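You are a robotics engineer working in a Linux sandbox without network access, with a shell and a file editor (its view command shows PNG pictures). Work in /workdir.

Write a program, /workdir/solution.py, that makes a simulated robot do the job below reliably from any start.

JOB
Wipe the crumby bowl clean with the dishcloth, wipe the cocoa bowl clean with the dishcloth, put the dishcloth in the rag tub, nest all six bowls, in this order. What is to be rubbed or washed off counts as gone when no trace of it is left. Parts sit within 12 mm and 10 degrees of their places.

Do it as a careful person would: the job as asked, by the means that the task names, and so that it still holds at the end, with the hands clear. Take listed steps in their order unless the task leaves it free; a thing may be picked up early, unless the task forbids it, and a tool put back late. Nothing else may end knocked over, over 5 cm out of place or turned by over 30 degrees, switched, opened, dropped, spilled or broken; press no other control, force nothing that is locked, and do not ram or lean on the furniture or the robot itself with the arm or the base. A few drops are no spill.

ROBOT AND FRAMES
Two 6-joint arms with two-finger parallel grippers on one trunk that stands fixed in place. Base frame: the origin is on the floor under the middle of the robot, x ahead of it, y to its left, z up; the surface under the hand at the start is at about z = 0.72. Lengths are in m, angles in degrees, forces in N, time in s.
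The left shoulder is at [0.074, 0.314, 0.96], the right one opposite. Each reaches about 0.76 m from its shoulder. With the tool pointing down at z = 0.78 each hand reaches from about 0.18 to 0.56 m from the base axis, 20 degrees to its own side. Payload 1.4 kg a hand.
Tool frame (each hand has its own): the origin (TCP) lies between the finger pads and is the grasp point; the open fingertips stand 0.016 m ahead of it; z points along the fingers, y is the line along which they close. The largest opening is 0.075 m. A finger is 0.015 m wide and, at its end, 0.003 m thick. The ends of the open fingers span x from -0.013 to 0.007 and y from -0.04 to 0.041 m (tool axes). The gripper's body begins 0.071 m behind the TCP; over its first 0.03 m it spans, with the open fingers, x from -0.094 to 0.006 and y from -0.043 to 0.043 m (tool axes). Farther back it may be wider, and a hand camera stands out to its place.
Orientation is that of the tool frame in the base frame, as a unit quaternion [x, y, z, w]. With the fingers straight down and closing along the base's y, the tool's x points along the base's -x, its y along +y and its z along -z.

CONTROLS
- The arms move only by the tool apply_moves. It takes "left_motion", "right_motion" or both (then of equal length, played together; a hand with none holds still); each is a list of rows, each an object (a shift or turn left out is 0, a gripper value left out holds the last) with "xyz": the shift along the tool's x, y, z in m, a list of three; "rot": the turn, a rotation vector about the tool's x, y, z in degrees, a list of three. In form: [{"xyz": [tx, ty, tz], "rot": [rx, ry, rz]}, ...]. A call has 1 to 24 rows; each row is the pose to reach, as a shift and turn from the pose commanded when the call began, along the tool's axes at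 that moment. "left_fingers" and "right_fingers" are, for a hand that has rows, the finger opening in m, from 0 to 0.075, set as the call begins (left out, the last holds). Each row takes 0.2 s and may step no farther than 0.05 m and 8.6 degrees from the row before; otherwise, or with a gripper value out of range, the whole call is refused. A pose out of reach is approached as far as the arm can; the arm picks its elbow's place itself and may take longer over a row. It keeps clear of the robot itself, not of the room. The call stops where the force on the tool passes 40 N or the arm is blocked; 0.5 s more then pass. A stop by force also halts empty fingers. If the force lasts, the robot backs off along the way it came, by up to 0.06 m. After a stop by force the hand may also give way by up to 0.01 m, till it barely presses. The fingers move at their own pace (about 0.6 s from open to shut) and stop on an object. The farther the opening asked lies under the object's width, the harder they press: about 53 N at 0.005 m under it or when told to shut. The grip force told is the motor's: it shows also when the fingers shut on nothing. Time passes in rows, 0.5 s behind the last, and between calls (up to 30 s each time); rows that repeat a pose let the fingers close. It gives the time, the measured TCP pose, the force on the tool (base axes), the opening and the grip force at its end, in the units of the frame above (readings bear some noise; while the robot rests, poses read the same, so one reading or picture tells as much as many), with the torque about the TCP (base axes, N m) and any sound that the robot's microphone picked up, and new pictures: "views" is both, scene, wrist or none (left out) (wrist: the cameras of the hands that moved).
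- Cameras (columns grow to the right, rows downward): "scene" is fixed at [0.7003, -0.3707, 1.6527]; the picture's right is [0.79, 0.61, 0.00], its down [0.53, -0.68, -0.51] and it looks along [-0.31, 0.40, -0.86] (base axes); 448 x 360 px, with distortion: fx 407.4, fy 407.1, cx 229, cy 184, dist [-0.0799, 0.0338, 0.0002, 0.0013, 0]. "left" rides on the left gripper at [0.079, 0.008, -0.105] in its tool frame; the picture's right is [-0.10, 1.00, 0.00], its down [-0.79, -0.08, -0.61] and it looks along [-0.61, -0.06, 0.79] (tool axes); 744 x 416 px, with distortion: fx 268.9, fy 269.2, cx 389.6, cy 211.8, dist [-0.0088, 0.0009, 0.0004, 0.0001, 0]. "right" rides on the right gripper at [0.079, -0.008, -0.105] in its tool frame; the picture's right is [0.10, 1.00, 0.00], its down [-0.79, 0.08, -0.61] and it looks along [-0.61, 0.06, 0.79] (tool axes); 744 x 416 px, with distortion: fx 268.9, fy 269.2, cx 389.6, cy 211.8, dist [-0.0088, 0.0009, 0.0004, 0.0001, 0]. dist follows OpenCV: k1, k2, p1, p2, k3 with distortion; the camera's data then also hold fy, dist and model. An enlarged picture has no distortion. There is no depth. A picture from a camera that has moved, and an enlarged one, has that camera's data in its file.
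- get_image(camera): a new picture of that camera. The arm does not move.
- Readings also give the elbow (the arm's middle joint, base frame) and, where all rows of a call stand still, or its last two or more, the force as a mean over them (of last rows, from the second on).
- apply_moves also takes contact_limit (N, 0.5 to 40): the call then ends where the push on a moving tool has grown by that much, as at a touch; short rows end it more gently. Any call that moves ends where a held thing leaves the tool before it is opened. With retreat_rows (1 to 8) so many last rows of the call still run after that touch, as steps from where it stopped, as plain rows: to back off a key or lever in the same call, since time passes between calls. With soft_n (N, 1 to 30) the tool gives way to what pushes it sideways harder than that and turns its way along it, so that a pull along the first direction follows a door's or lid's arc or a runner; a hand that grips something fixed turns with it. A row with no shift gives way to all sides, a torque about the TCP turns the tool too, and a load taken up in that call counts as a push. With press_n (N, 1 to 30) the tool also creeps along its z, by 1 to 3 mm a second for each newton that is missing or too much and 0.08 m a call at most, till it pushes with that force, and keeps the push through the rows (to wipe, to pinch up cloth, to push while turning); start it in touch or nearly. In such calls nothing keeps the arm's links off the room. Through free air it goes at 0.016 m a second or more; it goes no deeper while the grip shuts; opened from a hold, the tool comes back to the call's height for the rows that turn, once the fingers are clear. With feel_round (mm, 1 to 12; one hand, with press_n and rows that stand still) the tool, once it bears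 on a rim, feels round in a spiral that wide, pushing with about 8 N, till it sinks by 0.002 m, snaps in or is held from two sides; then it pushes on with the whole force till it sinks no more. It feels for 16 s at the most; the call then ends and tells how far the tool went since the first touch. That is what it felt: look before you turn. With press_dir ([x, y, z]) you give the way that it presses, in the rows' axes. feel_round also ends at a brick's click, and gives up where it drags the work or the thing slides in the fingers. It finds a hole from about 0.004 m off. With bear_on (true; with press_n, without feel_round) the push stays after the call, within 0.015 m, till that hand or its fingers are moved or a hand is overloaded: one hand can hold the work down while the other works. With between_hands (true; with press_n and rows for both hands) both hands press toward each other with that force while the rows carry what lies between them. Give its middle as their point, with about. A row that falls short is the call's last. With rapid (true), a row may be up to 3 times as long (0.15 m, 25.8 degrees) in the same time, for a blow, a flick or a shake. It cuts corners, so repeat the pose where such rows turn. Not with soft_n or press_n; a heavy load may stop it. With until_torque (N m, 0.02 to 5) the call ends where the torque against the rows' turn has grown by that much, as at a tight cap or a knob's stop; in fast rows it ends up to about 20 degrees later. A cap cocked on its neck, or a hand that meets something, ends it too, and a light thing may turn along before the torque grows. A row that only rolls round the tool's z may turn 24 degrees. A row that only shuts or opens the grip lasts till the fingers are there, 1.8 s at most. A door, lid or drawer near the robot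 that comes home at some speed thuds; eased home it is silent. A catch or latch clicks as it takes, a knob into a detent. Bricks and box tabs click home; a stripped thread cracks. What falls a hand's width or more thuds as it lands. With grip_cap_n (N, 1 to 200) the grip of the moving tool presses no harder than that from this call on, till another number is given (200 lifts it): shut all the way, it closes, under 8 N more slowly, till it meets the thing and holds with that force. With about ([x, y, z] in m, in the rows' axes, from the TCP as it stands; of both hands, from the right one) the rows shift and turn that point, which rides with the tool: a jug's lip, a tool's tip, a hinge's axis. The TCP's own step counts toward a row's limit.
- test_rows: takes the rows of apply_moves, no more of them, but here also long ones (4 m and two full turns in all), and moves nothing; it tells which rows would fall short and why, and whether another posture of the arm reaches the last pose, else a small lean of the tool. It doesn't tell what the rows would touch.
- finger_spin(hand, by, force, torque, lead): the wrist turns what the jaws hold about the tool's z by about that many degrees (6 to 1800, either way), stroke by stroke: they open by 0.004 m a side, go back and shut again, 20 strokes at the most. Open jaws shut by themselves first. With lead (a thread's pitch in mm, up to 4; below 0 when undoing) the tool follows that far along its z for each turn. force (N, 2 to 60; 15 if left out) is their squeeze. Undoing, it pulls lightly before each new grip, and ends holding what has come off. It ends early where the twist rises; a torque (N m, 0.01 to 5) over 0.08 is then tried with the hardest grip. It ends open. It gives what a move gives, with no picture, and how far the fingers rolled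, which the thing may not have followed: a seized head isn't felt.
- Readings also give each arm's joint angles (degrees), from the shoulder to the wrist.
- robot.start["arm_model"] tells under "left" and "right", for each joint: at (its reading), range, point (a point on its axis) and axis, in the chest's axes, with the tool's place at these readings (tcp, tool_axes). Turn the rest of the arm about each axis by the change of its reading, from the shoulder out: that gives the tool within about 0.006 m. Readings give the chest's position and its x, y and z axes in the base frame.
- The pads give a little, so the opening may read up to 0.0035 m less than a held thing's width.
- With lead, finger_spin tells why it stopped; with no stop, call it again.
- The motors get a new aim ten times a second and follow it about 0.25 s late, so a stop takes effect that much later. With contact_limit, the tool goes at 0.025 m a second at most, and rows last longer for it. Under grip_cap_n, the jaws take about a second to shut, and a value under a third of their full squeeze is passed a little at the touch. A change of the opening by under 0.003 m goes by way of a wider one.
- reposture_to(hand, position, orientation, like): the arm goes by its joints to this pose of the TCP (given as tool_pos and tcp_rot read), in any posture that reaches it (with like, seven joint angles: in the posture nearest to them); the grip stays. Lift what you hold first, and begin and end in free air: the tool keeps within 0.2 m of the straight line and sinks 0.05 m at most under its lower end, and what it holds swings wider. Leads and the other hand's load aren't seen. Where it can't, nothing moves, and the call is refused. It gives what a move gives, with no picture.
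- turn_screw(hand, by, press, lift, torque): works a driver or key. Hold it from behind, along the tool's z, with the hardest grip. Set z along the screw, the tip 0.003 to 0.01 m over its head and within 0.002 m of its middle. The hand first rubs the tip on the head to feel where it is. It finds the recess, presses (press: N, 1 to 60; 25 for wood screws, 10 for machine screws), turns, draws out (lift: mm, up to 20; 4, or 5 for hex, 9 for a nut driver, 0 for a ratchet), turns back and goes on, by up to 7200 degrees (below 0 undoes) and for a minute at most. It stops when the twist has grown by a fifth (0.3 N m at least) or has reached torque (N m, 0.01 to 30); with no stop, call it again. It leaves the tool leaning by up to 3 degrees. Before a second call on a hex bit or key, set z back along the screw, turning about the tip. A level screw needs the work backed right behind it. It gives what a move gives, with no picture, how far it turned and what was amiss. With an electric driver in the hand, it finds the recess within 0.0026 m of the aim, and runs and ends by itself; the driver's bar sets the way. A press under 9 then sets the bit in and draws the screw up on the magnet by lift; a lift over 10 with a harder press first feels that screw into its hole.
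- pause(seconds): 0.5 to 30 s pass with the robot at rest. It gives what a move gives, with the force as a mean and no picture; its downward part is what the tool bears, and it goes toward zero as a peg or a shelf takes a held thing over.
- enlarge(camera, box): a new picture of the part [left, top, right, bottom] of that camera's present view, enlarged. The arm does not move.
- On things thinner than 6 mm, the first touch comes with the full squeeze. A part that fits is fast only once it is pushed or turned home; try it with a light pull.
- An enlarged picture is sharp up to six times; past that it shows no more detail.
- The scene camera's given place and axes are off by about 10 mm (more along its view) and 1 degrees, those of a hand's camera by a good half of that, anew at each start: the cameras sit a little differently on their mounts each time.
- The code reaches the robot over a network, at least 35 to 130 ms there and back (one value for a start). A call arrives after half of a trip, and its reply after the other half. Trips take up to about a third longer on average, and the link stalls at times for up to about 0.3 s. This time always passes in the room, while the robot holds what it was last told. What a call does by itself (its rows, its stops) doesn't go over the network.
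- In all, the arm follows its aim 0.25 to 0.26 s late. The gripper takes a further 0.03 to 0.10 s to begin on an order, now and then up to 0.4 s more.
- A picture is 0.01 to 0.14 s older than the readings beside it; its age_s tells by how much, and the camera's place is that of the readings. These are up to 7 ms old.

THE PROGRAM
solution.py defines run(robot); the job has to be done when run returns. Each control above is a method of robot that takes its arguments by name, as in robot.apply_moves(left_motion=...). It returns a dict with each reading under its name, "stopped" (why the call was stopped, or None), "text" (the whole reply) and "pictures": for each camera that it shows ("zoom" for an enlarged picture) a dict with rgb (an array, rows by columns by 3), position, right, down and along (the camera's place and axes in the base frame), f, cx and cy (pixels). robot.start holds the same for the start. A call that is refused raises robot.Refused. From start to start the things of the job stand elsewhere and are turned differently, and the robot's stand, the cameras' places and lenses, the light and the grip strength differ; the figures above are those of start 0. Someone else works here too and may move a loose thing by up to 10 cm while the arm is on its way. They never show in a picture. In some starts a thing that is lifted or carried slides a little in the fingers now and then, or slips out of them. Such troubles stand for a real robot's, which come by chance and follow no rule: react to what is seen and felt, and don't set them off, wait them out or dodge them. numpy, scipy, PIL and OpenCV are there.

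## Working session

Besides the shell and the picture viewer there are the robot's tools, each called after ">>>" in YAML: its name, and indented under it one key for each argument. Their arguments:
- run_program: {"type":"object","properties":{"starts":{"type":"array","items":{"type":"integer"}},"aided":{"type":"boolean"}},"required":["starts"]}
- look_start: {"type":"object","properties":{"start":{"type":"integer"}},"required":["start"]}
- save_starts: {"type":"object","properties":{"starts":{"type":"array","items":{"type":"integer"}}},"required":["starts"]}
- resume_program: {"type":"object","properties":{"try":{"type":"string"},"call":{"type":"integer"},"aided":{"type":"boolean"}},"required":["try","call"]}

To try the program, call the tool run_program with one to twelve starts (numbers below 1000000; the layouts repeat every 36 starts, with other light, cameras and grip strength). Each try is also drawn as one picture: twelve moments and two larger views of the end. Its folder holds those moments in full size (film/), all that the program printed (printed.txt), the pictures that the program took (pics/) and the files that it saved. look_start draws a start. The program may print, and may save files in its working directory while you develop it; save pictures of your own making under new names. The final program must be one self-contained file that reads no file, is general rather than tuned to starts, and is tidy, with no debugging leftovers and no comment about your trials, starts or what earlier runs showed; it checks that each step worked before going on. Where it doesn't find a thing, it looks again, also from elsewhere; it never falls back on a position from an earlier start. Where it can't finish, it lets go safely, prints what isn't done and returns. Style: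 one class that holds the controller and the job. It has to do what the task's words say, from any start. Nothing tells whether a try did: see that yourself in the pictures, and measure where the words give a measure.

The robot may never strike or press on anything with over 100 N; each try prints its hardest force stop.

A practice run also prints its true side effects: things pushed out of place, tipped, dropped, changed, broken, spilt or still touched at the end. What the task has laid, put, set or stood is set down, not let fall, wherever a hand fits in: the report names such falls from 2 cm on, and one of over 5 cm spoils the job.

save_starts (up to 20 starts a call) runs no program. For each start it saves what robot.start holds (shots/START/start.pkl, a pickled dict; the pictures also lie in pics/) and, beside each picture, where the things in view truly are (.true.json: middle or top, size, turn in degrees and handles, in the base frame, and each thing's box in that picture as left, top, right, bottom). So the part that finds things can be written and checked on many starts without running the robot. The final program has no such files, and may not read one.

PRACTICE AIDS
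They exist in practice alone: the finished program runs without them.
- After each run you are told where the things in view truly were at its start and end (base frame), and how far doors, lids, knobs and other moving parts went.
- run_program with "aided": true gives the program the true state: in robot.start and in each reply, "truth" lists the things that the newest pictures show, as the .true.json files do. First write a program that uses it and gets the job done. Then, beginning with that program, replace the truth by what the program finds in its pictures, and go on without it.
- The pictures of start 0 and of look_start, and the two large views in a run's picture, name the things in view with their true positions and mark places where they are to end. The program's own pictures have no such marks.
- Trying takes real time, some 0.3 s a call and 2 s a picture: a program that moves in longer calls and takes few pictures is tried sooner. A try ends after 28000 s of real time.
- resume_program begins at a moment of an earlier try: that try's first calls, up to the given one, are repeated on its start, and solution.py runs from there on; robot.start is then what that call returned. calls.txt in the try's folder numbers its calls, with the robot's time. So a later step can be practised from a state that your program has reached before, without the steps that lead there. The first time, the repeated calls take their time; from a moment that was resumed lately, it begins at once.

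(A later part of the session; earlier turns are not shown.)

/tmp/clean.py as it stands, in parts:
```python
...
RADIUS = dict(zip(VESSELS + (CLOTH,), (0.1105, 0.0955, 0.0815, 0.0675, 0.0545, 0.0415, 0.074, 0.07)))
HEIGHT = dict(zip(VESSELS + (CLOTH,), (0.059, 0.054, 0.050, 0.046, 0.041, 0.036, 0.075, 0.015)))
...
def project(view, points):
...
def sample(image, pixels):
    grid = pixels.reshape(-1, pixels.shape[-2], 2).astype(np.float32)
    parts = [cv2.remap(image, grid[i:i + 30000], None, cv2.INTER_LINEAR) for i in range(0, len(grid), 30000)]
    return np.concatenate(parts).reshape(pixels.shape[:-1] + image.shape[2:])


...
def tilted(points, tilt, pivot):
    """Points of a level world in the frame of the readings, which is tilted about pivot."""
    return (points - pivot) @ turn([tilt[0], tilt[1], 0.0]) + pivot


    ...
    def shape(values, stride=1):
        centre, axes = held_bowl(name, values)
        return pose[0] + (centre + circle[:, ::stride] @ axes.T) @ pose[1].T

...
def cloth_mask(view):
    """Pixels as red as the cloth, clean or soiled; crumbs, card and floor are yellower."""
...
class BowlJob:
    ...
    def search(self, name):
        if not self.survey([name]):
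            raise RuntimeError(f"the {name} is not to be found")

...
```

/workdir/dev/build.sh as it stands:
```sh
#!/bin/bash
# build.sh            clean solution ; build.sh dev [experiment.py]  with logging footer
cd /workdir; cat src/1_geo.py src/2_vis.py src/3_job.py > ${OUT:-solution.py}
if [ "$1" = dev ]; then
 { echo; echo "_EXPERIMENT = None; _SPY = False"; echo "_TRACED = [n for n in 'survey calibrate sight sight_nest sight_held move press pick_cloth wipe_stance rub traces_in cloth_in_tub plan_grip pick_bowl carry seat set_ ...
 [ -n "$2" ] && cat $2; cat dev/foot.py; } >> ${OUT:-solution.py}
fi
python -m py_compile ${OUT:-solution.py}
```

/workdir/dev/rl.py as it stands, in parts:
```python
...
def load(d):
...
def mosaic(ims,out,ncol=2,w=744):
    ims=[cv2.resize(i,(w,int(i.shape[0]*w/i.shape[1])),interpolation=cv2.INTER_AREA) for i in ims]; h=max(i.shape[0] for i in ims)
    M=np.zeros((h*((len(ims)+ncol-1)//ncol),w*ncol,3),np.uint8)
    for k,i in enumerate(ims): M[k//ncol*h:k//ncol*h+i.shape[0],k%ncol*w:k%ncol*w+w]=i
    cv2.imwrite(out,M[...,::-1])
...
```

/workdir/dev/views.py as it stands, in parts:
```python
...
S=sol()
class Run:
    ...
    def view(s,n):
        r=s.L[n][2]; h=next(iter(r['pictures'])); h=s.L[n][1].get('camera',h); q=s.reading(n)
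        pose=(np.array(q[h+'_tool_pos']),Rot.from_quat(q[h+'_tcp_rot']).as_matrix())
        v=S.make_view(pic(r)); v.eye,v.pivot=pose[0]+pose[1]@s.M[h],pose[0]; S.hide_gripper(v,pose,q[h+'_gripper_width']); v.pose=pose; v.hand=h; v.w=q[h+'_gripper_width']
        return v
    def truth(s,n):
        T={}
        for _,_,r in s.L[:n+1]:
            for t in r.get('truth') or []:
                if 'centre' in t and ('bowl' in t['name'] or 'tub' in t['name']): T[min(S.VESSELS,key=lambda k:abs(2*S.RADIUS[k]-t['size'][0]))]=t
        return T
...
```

View /workdir/dev/a.png

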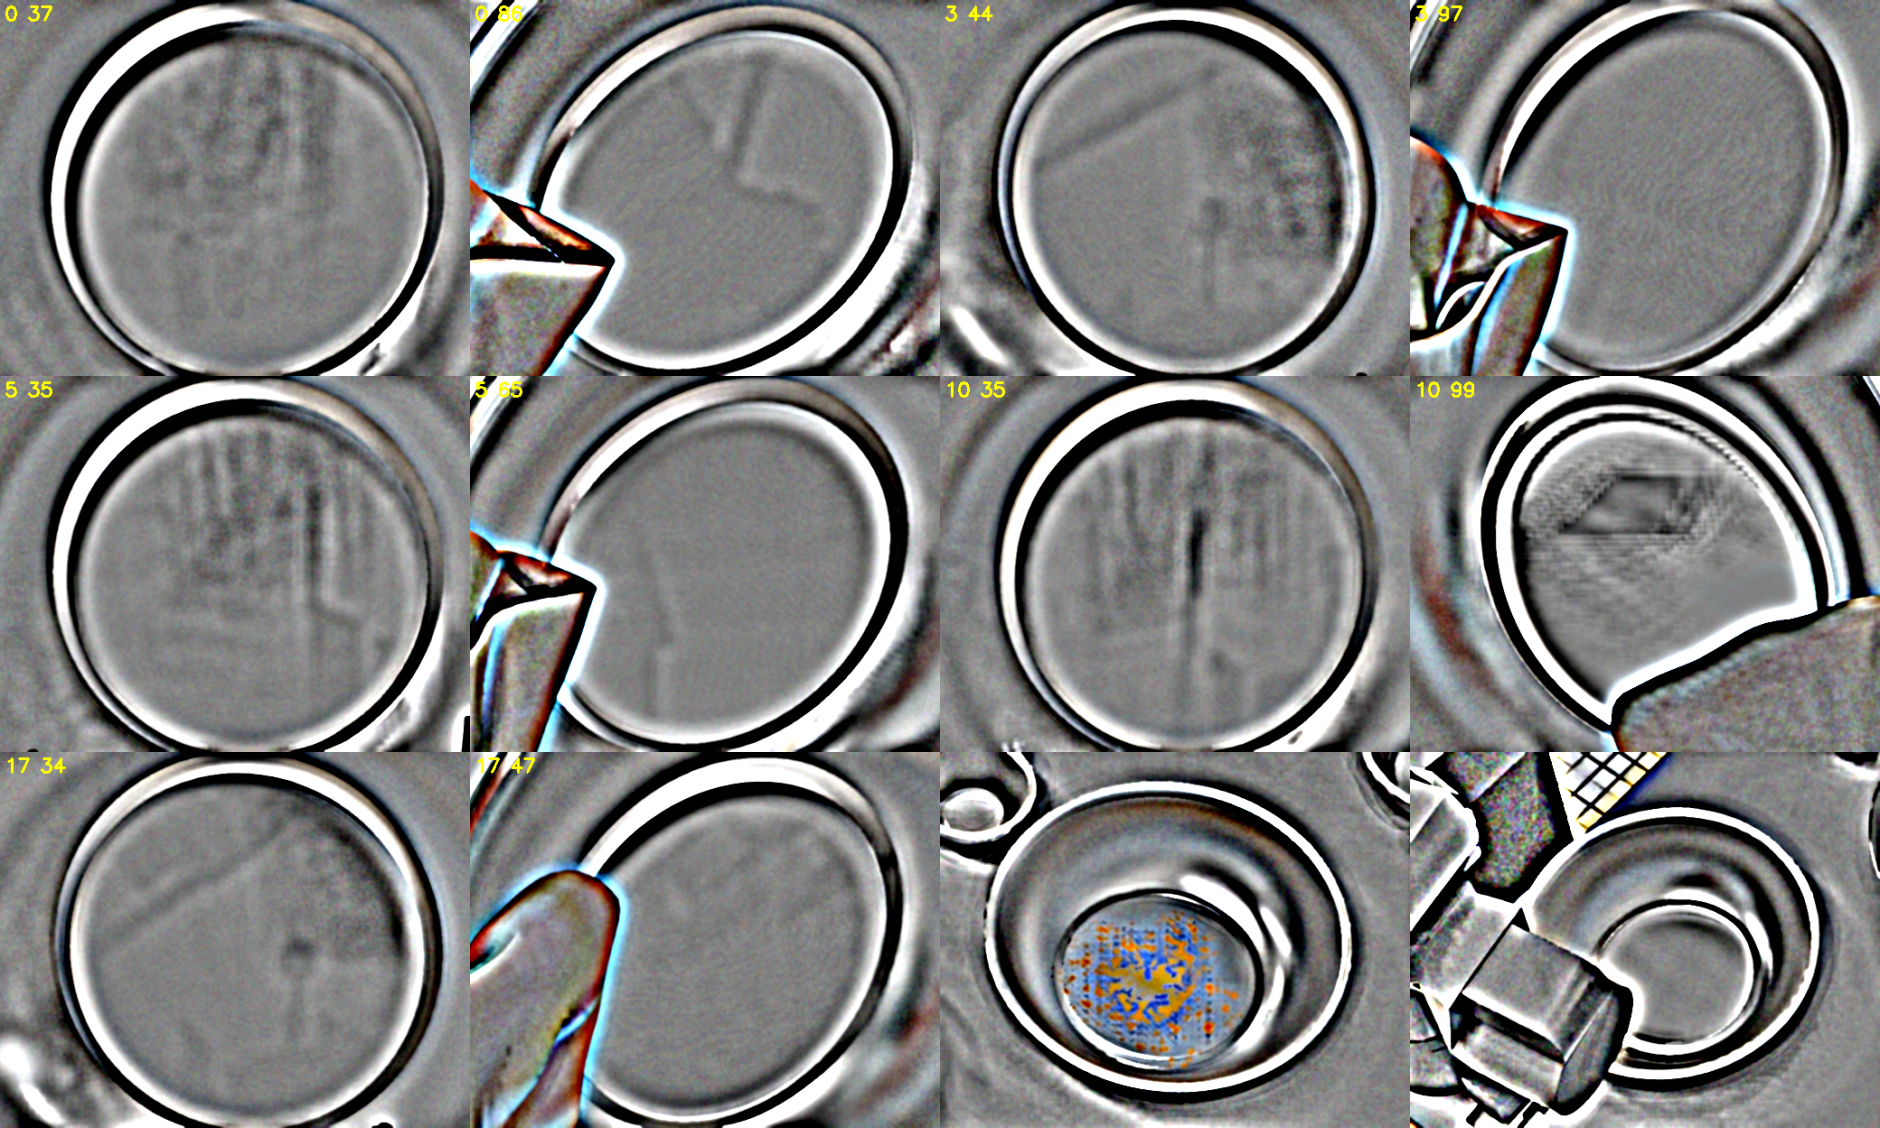

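```bash
cd /workdir && export OMP_NUM_THREADS=1; cat > /tmp/a.py <<'E'
import sys; sys.path.insert(0,'dev')
from views import *
R=Run('011_start0')
for n in (19,27,29,30): print(n,{k:v for k,v in R.L[n][1].items() if 'motion' not in k},'\n',R.L[n][2]['text'][:900],'\n',list(R.L[n][2].keys()))
print([t for t in R.L[129][2]['truth'] if 'cloth' in t['name'] or 'cocoa' in t['name'] or 'crumb' in t['name']])
print({k:v for k,v in R.L[0][2]['pictures']['scene'].items() if k!='rgb'})
print({k:v for k,v in R.L[37][2]['pictures']['zoom'].items() if k!='rgb'})
import fake
for s in range(36):
    p=json.load(open(f'shots/{s}/pics/000_scene.json')); T=fake.truth(s); print(s,np.round(p['position'],2),np.round(np.array(p['position'])-T[S.CRUMBY],2),np.round(T[S.COCOA][:2],2),np.round(T[S.TUB][:2],2),np.round(T[S.CLOTH][:2],2))
E
python /tmp/a.py
```

```text
19 {'press_n': 6, 'press_dir': [-0.0017345359716152294, -0.0022346905193704855, 0.9999959987636179]} 
 time: 38.2
left_tool_pos: [0.2203, 0.2982, 0.98]
left_tcp_rot: [-0.002, 1.0, -0.002, 0.003]
left_force: [2.7, -0.6, 1.2]
left_mean force: [2.07, -0.49, 0.87]
left_torque: [0.03, -0.04, 0.03]
left_gripper_width: 0.0748
left_grip_force: 0.0
left_joint angles: [0.3, -15.3, 0.0, 117.7, 77.2, 89.8, 0.5]
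left_elbow: [0.0098, 0.3023, 1.2146]
right_tool_pos: [0.317, -0.2466, 0.7372]
right_tcp_rot: [-0.127, 0.992, 0.0, -0.001]
right_force: [-0.6, 0.0, 8.8]
right_mean force: [-0.69, 0.24, 6.27]
right_torque: [0.0, 0.03, 0.01]
right_gripper_width: 0.06
right_grip_force: 0.9
right_joint angles: [12.2, 32.3, 0.0, 126.1, 21.7, 90.0, -2.5]
right_elbow: [0.2152, -0.2649, 1.1828]
right joints allow a turn about the tool's z of: [130.0, -120.0]
chest position: [-0.0001, 0.0002, 0.9601]
chest axes: [[1.0, 0.0, 0.0001], [0.0, 1.0, -0.0001], [-0.0001, 0.0001, 1.0]] 
 ['stopped', 'text', 'time', 'left_tool_pos', 'left_tcp_rot', 'left_force', 'left_mean force', 'left_torque', 'left_gripper_width', 'left_grip_force', 'left_joint angles', 'left_elbow', 'right_tool_pos', 'right_tcp_rot', 'right_force', 'right_mean force', 'right_torque', 'right_gripper_width', 'right_grip_force', 'right_joint angles', 'right_elbow', "right joints allow a turn about the tool's z of", 'chest position', 'chest axes', 'truth', 'pictures']
27 {'press_n': 5, 'press_dir': [-0.09356553276013223, -0.3495247149239214, 0.932243511501509]} 
 time: 50.1
left_tool_pos: [0.2196, 0.2982, 0.9796]
left_tcp_rot: [-0.002, 1.0, -0.002, 0.003]
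left_force: [1.3, -0.7, 0.6]
left_mean force: [1.87, -0.77, 0.72]
left_torque: [0.02, -0.01, 0.02]
left_gripper_width: 0.0748
left_grip_force: 0.2
left_joint angles: [0.2, -15.3, 0.0, 117.8, 77.2, 89.8, 0.4]
left_elbow: [0.0098, 0.3023, 1.2146]
right_tool_pos: [0.4622, 0.1503, 0.7527]
right_tcp_rot: [0.469, 0.862, 0.187, 0.043]
right_force: [-0.8, -0.4, 4.8]
right_mean force: [0.2, -0.29, 4.42]
right_torque: [-0.17, 0.01, 0.1]
right_gripper_width: 0.0049
right_grip_force: 53.0
right_joint angles: [43.6, 69.0, 0.0, 54.2, 34.8, 88.2, 101.0]
right_elbow: [0.2552, -0.1148, 1.0556]
right joints allow a turn about the tool's z of: [10.0, -50.0]
chest position: [0.0, 0.0001, 0.9601]
chest axes: [[1.0, 0.0, 0.0001], [0.0, 1.0, 0.0], [-0.0001, 0.0, 1.0]] 
 ['stopped', 'text', 'time', 'left_tool_pos', 'left_tcp_rot', 'left_force', 'left_mean force', 'left_torque', 'left_gripper_width', 'left_grip_force', 'left_joint angles', 'left_elbow', 'right_tool_pos', 'right_tcp_rot', 'right_force', 'right_mean force', 'right_torque', 'right_gripper_width', 'right_grip_force', 'right_joint angles', 'right_elbow', "right joints allow a turn about the tool's z of", 'chest position', 'chest axes', 'truth', 'pictures']
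29 {'press_n': 5, 'press_dir': [-0.14324083080162192, -0.4127470169834808, 0.8995120701594278]} 
 time: 60.9
left_tool_pos: [0.2192, 0.2982, 0.9795]
left_tcp_rot: [-0.002, 1.0, -0.003, 0.002]
left_force: [0.7, -0.1, 0.9]
left_torque: [0.05, -0.03, 0.04]
left_gripper_width: 0.0748
left_grip_force: 0.1
left_joint angles: [0.2, -15.3, 0.0, 117.9, 77.2, 89.7, 0.4]
left_elbow: [0.0098, 0.3023, 1.2146]
right_tool_pos: [0.4605, 0.1319, 0.748]
right_tcp_rot: [0.475, 0.865, 0.159, 0.043]
right_force: [-3.9, -4.7, 9.5]
right_torque: [-0.08, 0.06, 0.04]
right_gripper_width: 0.0048
right_grip_force: 52.9
right_joint angles: [42.6, 68.0, 0.0, 55.9, 37.1, 88.8, 100.4]
right_elbow: [0.2547, -0.1217, 1.0581]
right joints allow a turn about the tool's z of: [10.0, -50.0]
chest position: [-0.0001, 0.0, 0.9601]
chest axes: [[1.0, 0.0, 0.0001], [0.0, 1.0, 0.0001], [-0.0001, -0.0001, 1.0]] 
 ['stopped', 'text', 'time', 'left_tool_pos', 'left_tcp_rot', 'left_force', 'left_torque', 'left_gripper_width', 'left_grip_force', 'left_joint angles', 'left_elbow', 'right_tool_pos', 'right_tcp_rot', 'right_force', 'right_torque', 'right_gripper_width', 'right_grip_force', 'right_joint angles', 'right_elbow', "right joints allow a turn about the tool's z of", 'chest position', 'chest axes', 'truth', 'pictures']
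30 {} 
 time: 62.2
left_tool_pos: [0.2192, 0.2982, 0.9795]
left_tcp_rot: [-0.002, 1.0, -0.003, 0.002]
left_force: [0.4, -0.9, 0.7]
left_torque: [0.07, -0.06, 0.05]
left_gripper_width: 0.0748
left_grip_force: 0.0
left_joint angles: [0.2, -15.3, 0.0, 117.9, 77.2, 89.7, 0.4]
left_elbow: [0.0098, 0.3023, 1.2146]
right_tool_pos: [0.4461, 0.1391, 0.8239]
right_tcp_rot: [0.472, 0.873, 0.123, 0.027]
right_force: [-8.1, -8.2, -0.2]
right_torque: [0.06, -0.14, 0.09]
right_gripper_width: 0.0048
right_grip_force: 52.7
right_joint angles: [44.1, 67.1, 0.0, 38.8, 59.8, 88.8, 101.0]
right_elbow: [0.2508, -0.1185, 1.0613]
right joints allow a turn about the tool's z of: [10.0, -10.0]
chest position: [0.0, 0.0001, 0.9601]
chest axes: [[1.0, 0.0, 0.0], [0.0, 1.0, 0.0], [0.0, 0.0, 1.0]] 
 ['stopped', 'text', 'time', 'left_tool_pos', 'left_tcp_rot', 'left_force', 'left_torque', 'left_gripper_width', 'left_grip_force', 'left_joint angles', 'left_elbow', 'right_tool_pos', 'right_tcp_rot', 'right_force', 'right_torque', 'right_gripper_width', 'right_grip_force', 'right_joint angles', 'right_elbow', "right joints allow a turn about the tool's z of", 'chest position', 'chest axes', 'truth', 'pictures']
[{'name': 'dishcloth', 'centre': [0.598, -0.181, 0.736], 'corners': [[0.644, -0.14, 0.732], [0.544, -0.152, 0.736], [0.552, -0.222, 0.751], [0.655, -0.205, 0.754]], 'top_z': 0.762}, {'name': 'crumby bowl', 'centre': [0.461, 0.111, 0.75], 'size': [0.221, 0.221, 0.059], 'yaw': -61.0, 'tilt': 0, 'foot_top_z': [0.72, 0.779]}, {'name': 'cocoa bowl', 'centre': [0.32, -0.067, 0.747], 'size': [0.191, 0.191, 0.054], 'yaw': -93.0, 'tilt': 0, 'foot_top_z': [0.72, 0.775]}]
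{'position': array([ 0.7003, -0.3707,  1.6527]), 'right': array([0.7915, 0.6111, 0.    ]), 'down': array([ 0.5263, -0.6816, -0.5084]), 'along': array([-0.3107,  0.4024, -0.8611]), 'f': 407.4, 'cx': 229.0, 'cy': 184.0, 'fy': 407.1, 'dist': array([-0.0799,  0.0338,  0.0002,  0.0013,  0.    ]), 'model': 'radial', 'age_s': 0.114, 'file': 'runs/011_start0/pics/000_scene.png'}
{'position': array([0.3636, 0.124 , 0.9969]), 'right': array([ 0.1852,  0.9827, -0.0036]), 'down': array([ 0.782 , -0.1451,  0.6061]), 'along': array([ 0.5951, -0.115 , -0.7953]), 'f': 857.9, 'cx': 327.4, 'cy': 534.1, 'age_s': 0.111, 'file': 'runs/011_start0/pics/046_zoom.png'}
0 [ 0.7  -0.37  1.65] [ 0.24 -0.51  1.65] [ 0.32 -0.07] [ 0.6  -0.18] [ 0.32 -0.25]
1 [ 0.73 -0.71  1.43] [ 0.17 -0.7   1.43] [ 0.42 -0.23] [ 0.74 -0.25] [ 0.42 -0.4 ]
2 [ 0.76 -0.67  1.53] [ 0.2  -0.66  1.53] [ 0.42 -0.23] [ 0.74 -0.3 ] [ 0.42 -0.4 ]
3 [ 0.64 -0.55  1.58] [ 0.13 -0.54  1.58] [ 0.37 -0.23] [ 0.64 -0.31] [ 0.36 -0.4 ]
4 [ 0.81 -0.55  1.51] [ 0.29 -0.64  1.51] [ 0.37 -0.11] [ 0.61 -0.2 ] [ 0.36 -0.3 ]
5 [0.01 0.83 1.47] [-0.45  0.74  1.47] [ 0.33 -0.11] [ 0.53 -0.2 ] [ 0.32 -0.3 ]
6 [0.57 0.63 1.68] [0.05 0.59 1.68] [ 0.37 -0.18] [ 0.65 -0.19] [ 0.36 -0.35]
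7 [ 0.39 -0.55  1.57] [-0.17 -0.69  1.57] [ 0.42 -0.07] [ 0.68 -0.1 ] [ 0.42 -0.25]
8 [ 0.69 -0.53  1.63] [ 0.13 -0.62  1.63] [ 0.42 -0.12] [ 0.7  -0.19] [ 0.42 -0.3 ]
9 [ 0.49 -0.52  1.66] [-0.08 -0.51  1.66] [ 0.43 -0.22] [ 0.71 -0.31] [ 0.42 -0.4 ]
10 [0.7  0.56 1.66] [0.29 0.52 1.66] [ 0.28 -0.17] [ 0.49 -0.17] [ 0.26 -0.35]
11 [0.7  0.4  1.65] [0.23 0.41 1.65] [ 0.33 -0.22] [ 0.57 -0.31] [ 0.32 -0.4 ]
12 [ 0.71 -0.46  1.64] [ 0.24 -0.55  1.64] [ 0.32 -0.13] [ 0.58 -0.21] [ 0.32 -0.3 ]
13 [ 0.62 -0.62  1.62] [ 0.06 -0.61  1.62] [ 0.43 -0.24] [ 0.68 -0.32] [ 0.42 -0.4 ]
14 [ 0.72 -0.44  1.64] [ 0.25 -0.48  1.64] [ 0.32 -0.17] [ 0.54 -0.2 ] [ 0.32 -0.35]
15 [ 0.54 -0.69  1.37] [ 0.13 -0.78  1.37] [ 0.26 -0.12] [ 0.51 -0.14] [ 0.26 -0.3 ]
16 [ 0.7  -0.66  1.43] [ 0.24 -0.7   1.43] [ 0.33 -0.17] [ 0.57 -0.24] [ 0.32 -0.35]
17 [ 0.67 -0.65  1.45] [ 0.26 -0.59  1.45] [ 0.28 -0.26] [ 0.49 -0.35] [ 0.26 -0.45]
18 [0.68 0.6  1.68] [0.16 0.56 1.68] [ 0.38 -0.18] [ 0.63 -0.26] [ 0.36 -0.35]
19 [ 0.73 -0.71  1.35] [ 0.27 -0.7   1.35] [ 0.33 -0.21] [ 0.59 -0.33] [ 0.32 -0.4 ]
20 [ 0.73 -0.71  1.42] [ 0.26 -0.7   1.42] [ 0.32 -0.23] [ 0.55 -0.26] [ 0.32 -0.4 ]
21 [ 0.64 -0.55  1.51] [ 0.18 -0.64  1.51] [ 0.33 -0.11] [ 0.53 -0.22] [ 0.32 -0.3 ]
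22 [0.76 0.32 1.68] [0.3  0.38 1.68] [ 0.31 -0.27] [ 0.54 -0.35] [ 0.32 -0.45]Traceback (most recent call last):
  File "/tmp/a.py", line 10, in <module>
    p=json.load(open(f'shots/{s}/pics/000_scene.json')); T=fake.truth(s); print(s,np.round(p['position'],2),np.round(np.array(p['position'])-T[S.CRUMBY],2),np.round(T[S.COCOA][:2],2),np.round(T[S.TUB][:2],2),np.round(T[S.CLOTH][:2],2))
                                                                                                                                                                                                ~^^^^^^^
KeyError: 'rag tub'
```

```bash
cd /workdir && export OMP_NUM_THREADS=1; cat > dev/t_tr.py <<'E'
import sys; sys.path.insert(0,'dev')
from views import *
def depth(rgbflat):
    c=np.log(cv2.GaussianBlur(rgbflat.astype(np.float32),(0,0),1.3)+10); out=[]
    strokes=[np.ones((1,19)),np.ones((19,1)),np.eye(15),np.eye(15)[::-1]]
    for ch in (c[...,2]-c[...,0],c[...,1]-c[...,0],c.mean(2)):
        out.append(np.min([cv2.morphologyEx(ch,cv2.MORPH_BLACKHAT,s.astype(np.uint8)) for s in strokes],axis=0))
    return out
ims=[]
for f in ('004_start0/pics/001','004_start0/pics/002','004_start0/pics/005','004_start0/pics/010'):
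    rgb=cv2.imread(f'runs/{f}_zoom.png')[...,::-1]; rgb=cv2.resize(rgb,None,fx=1.5,fy=1.5); d=depth(rgb)
    h,w=rgb.shape[:2]; cy,cx={'001':(.62,.45),'002':(.62,.5),'005':(.48,.5),'010':(.7,.66)}[f[-3:]]; y,x=int(cy*h),int(cx*w); sl=np.s_[max(0,y-150):y+150,x-150:x+150]
    ims+=[rgb[sl]]+[np.dstack([np.clip(k[sl]*255/.08,0,255).astype(np.uint8)]*3) for k in d]
for s in (0,3,5,10,17,20):
    R=Run(f'011_start{s}'); res=[]
    for n,(nm,k,r) in enumerate(R.L):
        if nm!='enlarge': continue
        l=[l for l in R.dbg if l.startswith(f'{n-1}-{n-1} ')and' sight ' in l][0]; name=' '.join(l.split()[3:5]); c=np.array(eval(re.search(r'fit(\[.*?\])',l)[1]))/1000; t=np.radians(eval(re.search(r'tilt(\[.*?\])',l)[1]))
        v=R.view(n); v.clear[cv2.dilate(S.cloth_mask(v),np.ones((7,7)))>0]=0
        reach=S.RADIUS[name]*.58; axis=np.arange(-reach-.008,reach+.008,.0004); off=np.stack(np.meshgrid(axis,axis,[0.]),-1)[:,:,0]
        px=S.project(v,S.tilted(c-S.UP*(S.HEIGHT[name]-.004)+off,t,v.pivot)); ins=np.linalg.norm(off,axis=-1)<reach; us=ins&(cv2.erode(S.sample(v.clear,px),np.ones((15,15)))>0)
        flat=S.sample(v.rgb.astype(np.float32),px); d=depth(flat); res.append(f'{name[:2]}'+'/'.join(f'{k[us].max()*1000:.0f}' for k in d))
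        if len(res)==1 and s in (0,10) or (s==10 and n==99) or (s==3 and n==97): ims+=[flat.astype(np.uint8)]+[np.dstack([np.clip(k*us*255/.08,0,255).astype(np.uint8)]*3) for k in d]
    print(s,*res)
mosaic(ims,'dev/a.png',8,235)
E
python dev/t_tr.py
```

```text
0 cr13/13/41 cr26/15/91 cr14/14/173 cr20/21/91 cr29/32/69 co42/37/258 co47/44/270 co37/40/174 co44/39/150
3 cr30/28/79 cr20/22/62 cr23/21/46 cr19/21/59 cr34/55/62 co27/21/80 co29/25/71 co46/13/111 co33/19/56
5 cr35/31/106 cr24/17/99 cr16/14/76 cr63/25/73 co20/16/114 co31/25/95
10 cr15/16/66 cr17/16/98 cr46/41/74 cr18/17/104 cr57/40/81 cr14/15/96 cr50/38/83 cr17/15/89 co105/54/555 co131/60/576 co130/67/557 co130/67/566
17 cr13/11/53 cr23/18/71 co26/21/141 co17/16/94 co20/19/96 co27/19/133
20 cr23/20/82 cr55/57/213 cr21/25/109 cr26/24/203 co41/21/152 co42/23/130 co42/34/106 co50/24/111
```

View /workdir/dev/a.png

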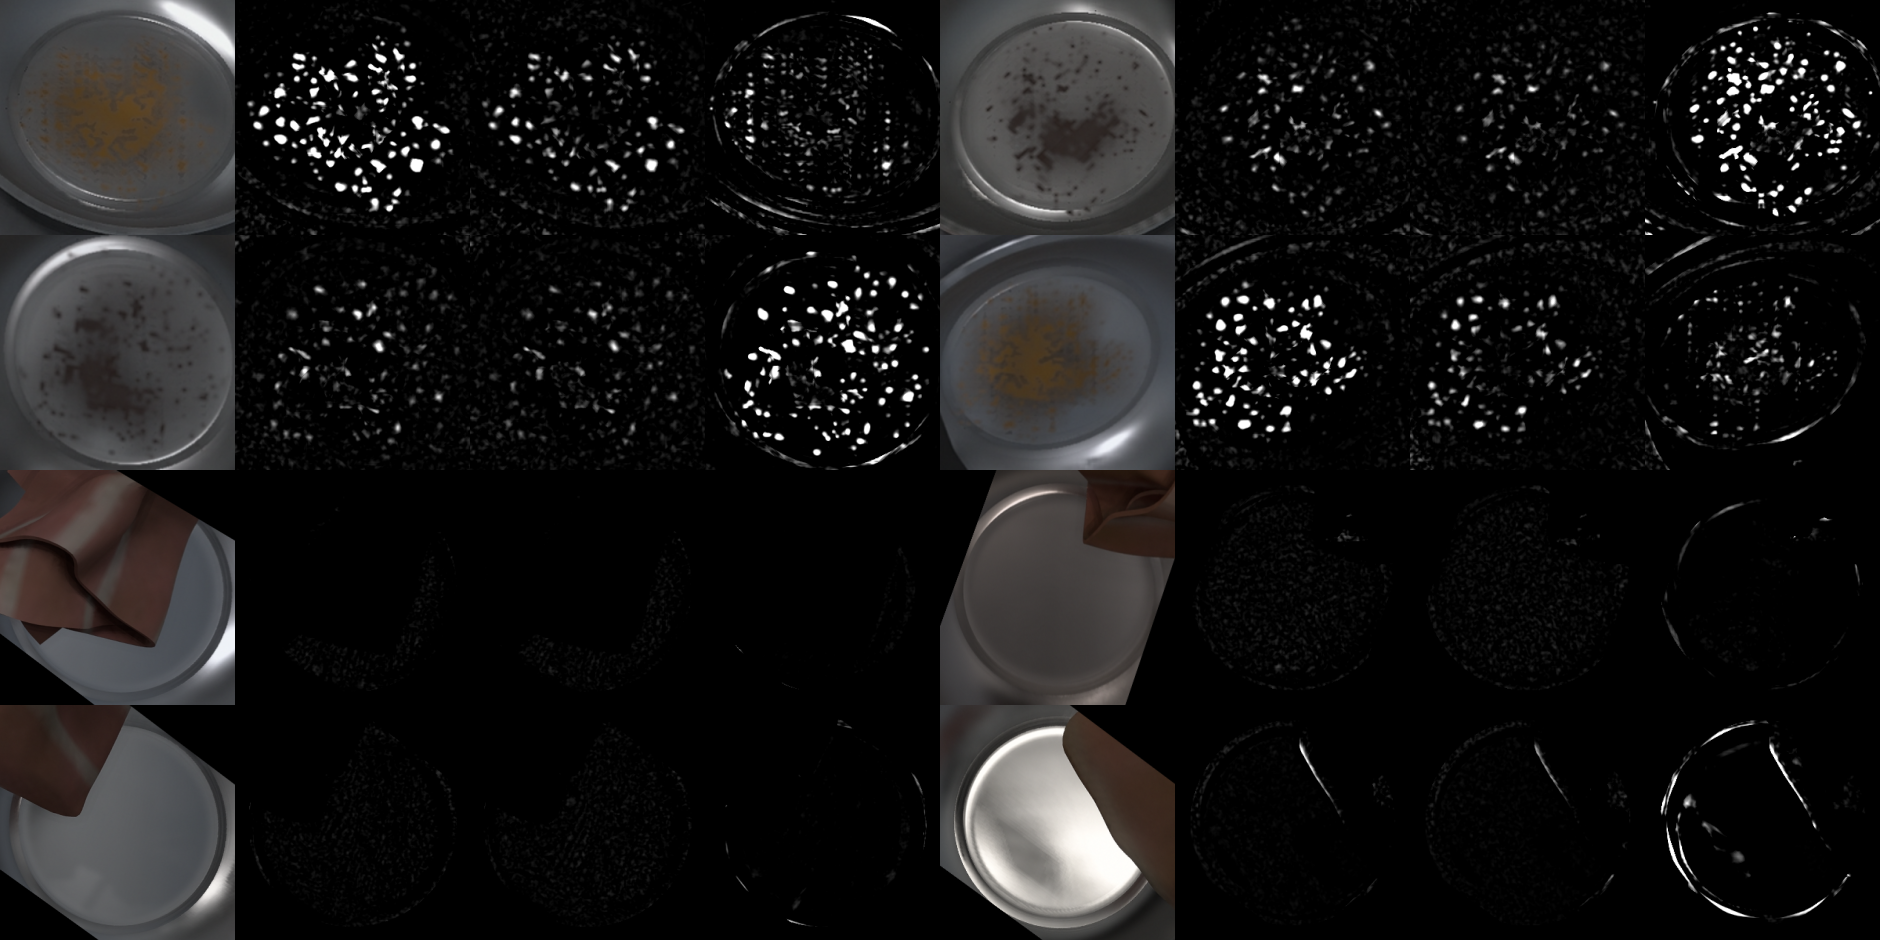

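```bash
cd /workdir && export OMP_NUM_THREADS=1; python - <<'E'
s=open('dev/t_tr.py').read()
a=s.index('def depth'); b=s.index('ims=[]')
s=s[:a]+'''def blob(ch):
    out=[]
    for sg in (2.0,3.5):
        g=cv2.GaussianBlur(ch,(0,0),sg); xx,yy,xy=(cv2.Sobel(g,-1,a,b)*sg**2/4 for a,b in ((2,0),(0,2),(1,1)))
        gx,gy=(cv2.Sobel(g,-1,a,b)*sg/8 for a,b in ((1,0),(0,1)))
        m,d=(xx+yy)/2,np.hypot((xx-yy)/2,xy); out.append(4*(m-1.6*d-0.5*np.hypot(gx,gy)))
    return np.max(out,axis=0)
def depth(rgbflat):
    c=np.log(rgbflat.astype(np.float32)+10)
    return [blob(c[...,2]-c[...,0]),blob(c.mean(2)),blob(c[...,2]*1.5-c[...,0]*.5)]
'''+s[b:]
s=s.replace("v=R.view(n); v.clear[cv2.dilate(S.cloth_mask(v),np.ones((7,7)))>0]=0","v=R.view(n); cc=np.log(cv2.GaussianBlur(v.rgb,(0,0),2).astype(np.float32)+6); wm=cc[...,0]-cc[...,2]; v.clear[cv2.dilate(cv2.morphologyEx((wm-np.percentile(wm,30)>.22).astype(np.uint8),cv2.MORPH_OPEN,np.ones((21,21))),np.ones((21,21)))>0]=0")
open('dev/t_tr.py','w').write(s)
E
python dev/t_tr.py
```

```text
0 cr12/10/18 cr13/20/26 cr16/8/14 cr24/8/14 cr15/9/16 co13/16/23 co19/20/24 co14/13/20 co18/12/15
3 cr14/13/17 cr24/39/33 cr12/10/19 cr18/35/44 cr13/11/15 co20/10/24 co14/9/16 co16/19/18 co16/9/19
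5 cr14/7/16 cr15/32/34 cr14/7/15 cr15/8/17 co10/6/17 co14/5/15
10 cr13/6/17 cr18/13/14 cr12/18/44 cr17/33/19 cr16/9/23 cr17/24/19 cr13/11/16 cr17/16/22 co13/55/48 co19/36/38 co17/44/47 co15/54/48
17 cr12/10/17 cr13/17/18 co15/23/28 co13/11/16 co14/11/22 co14/34/18
20 cr13/5/15 cr15/10/13 cr11/6/12 cr15/7/17 co17/6/15 co14/4/10 co13/4/9 co13/5/10
```

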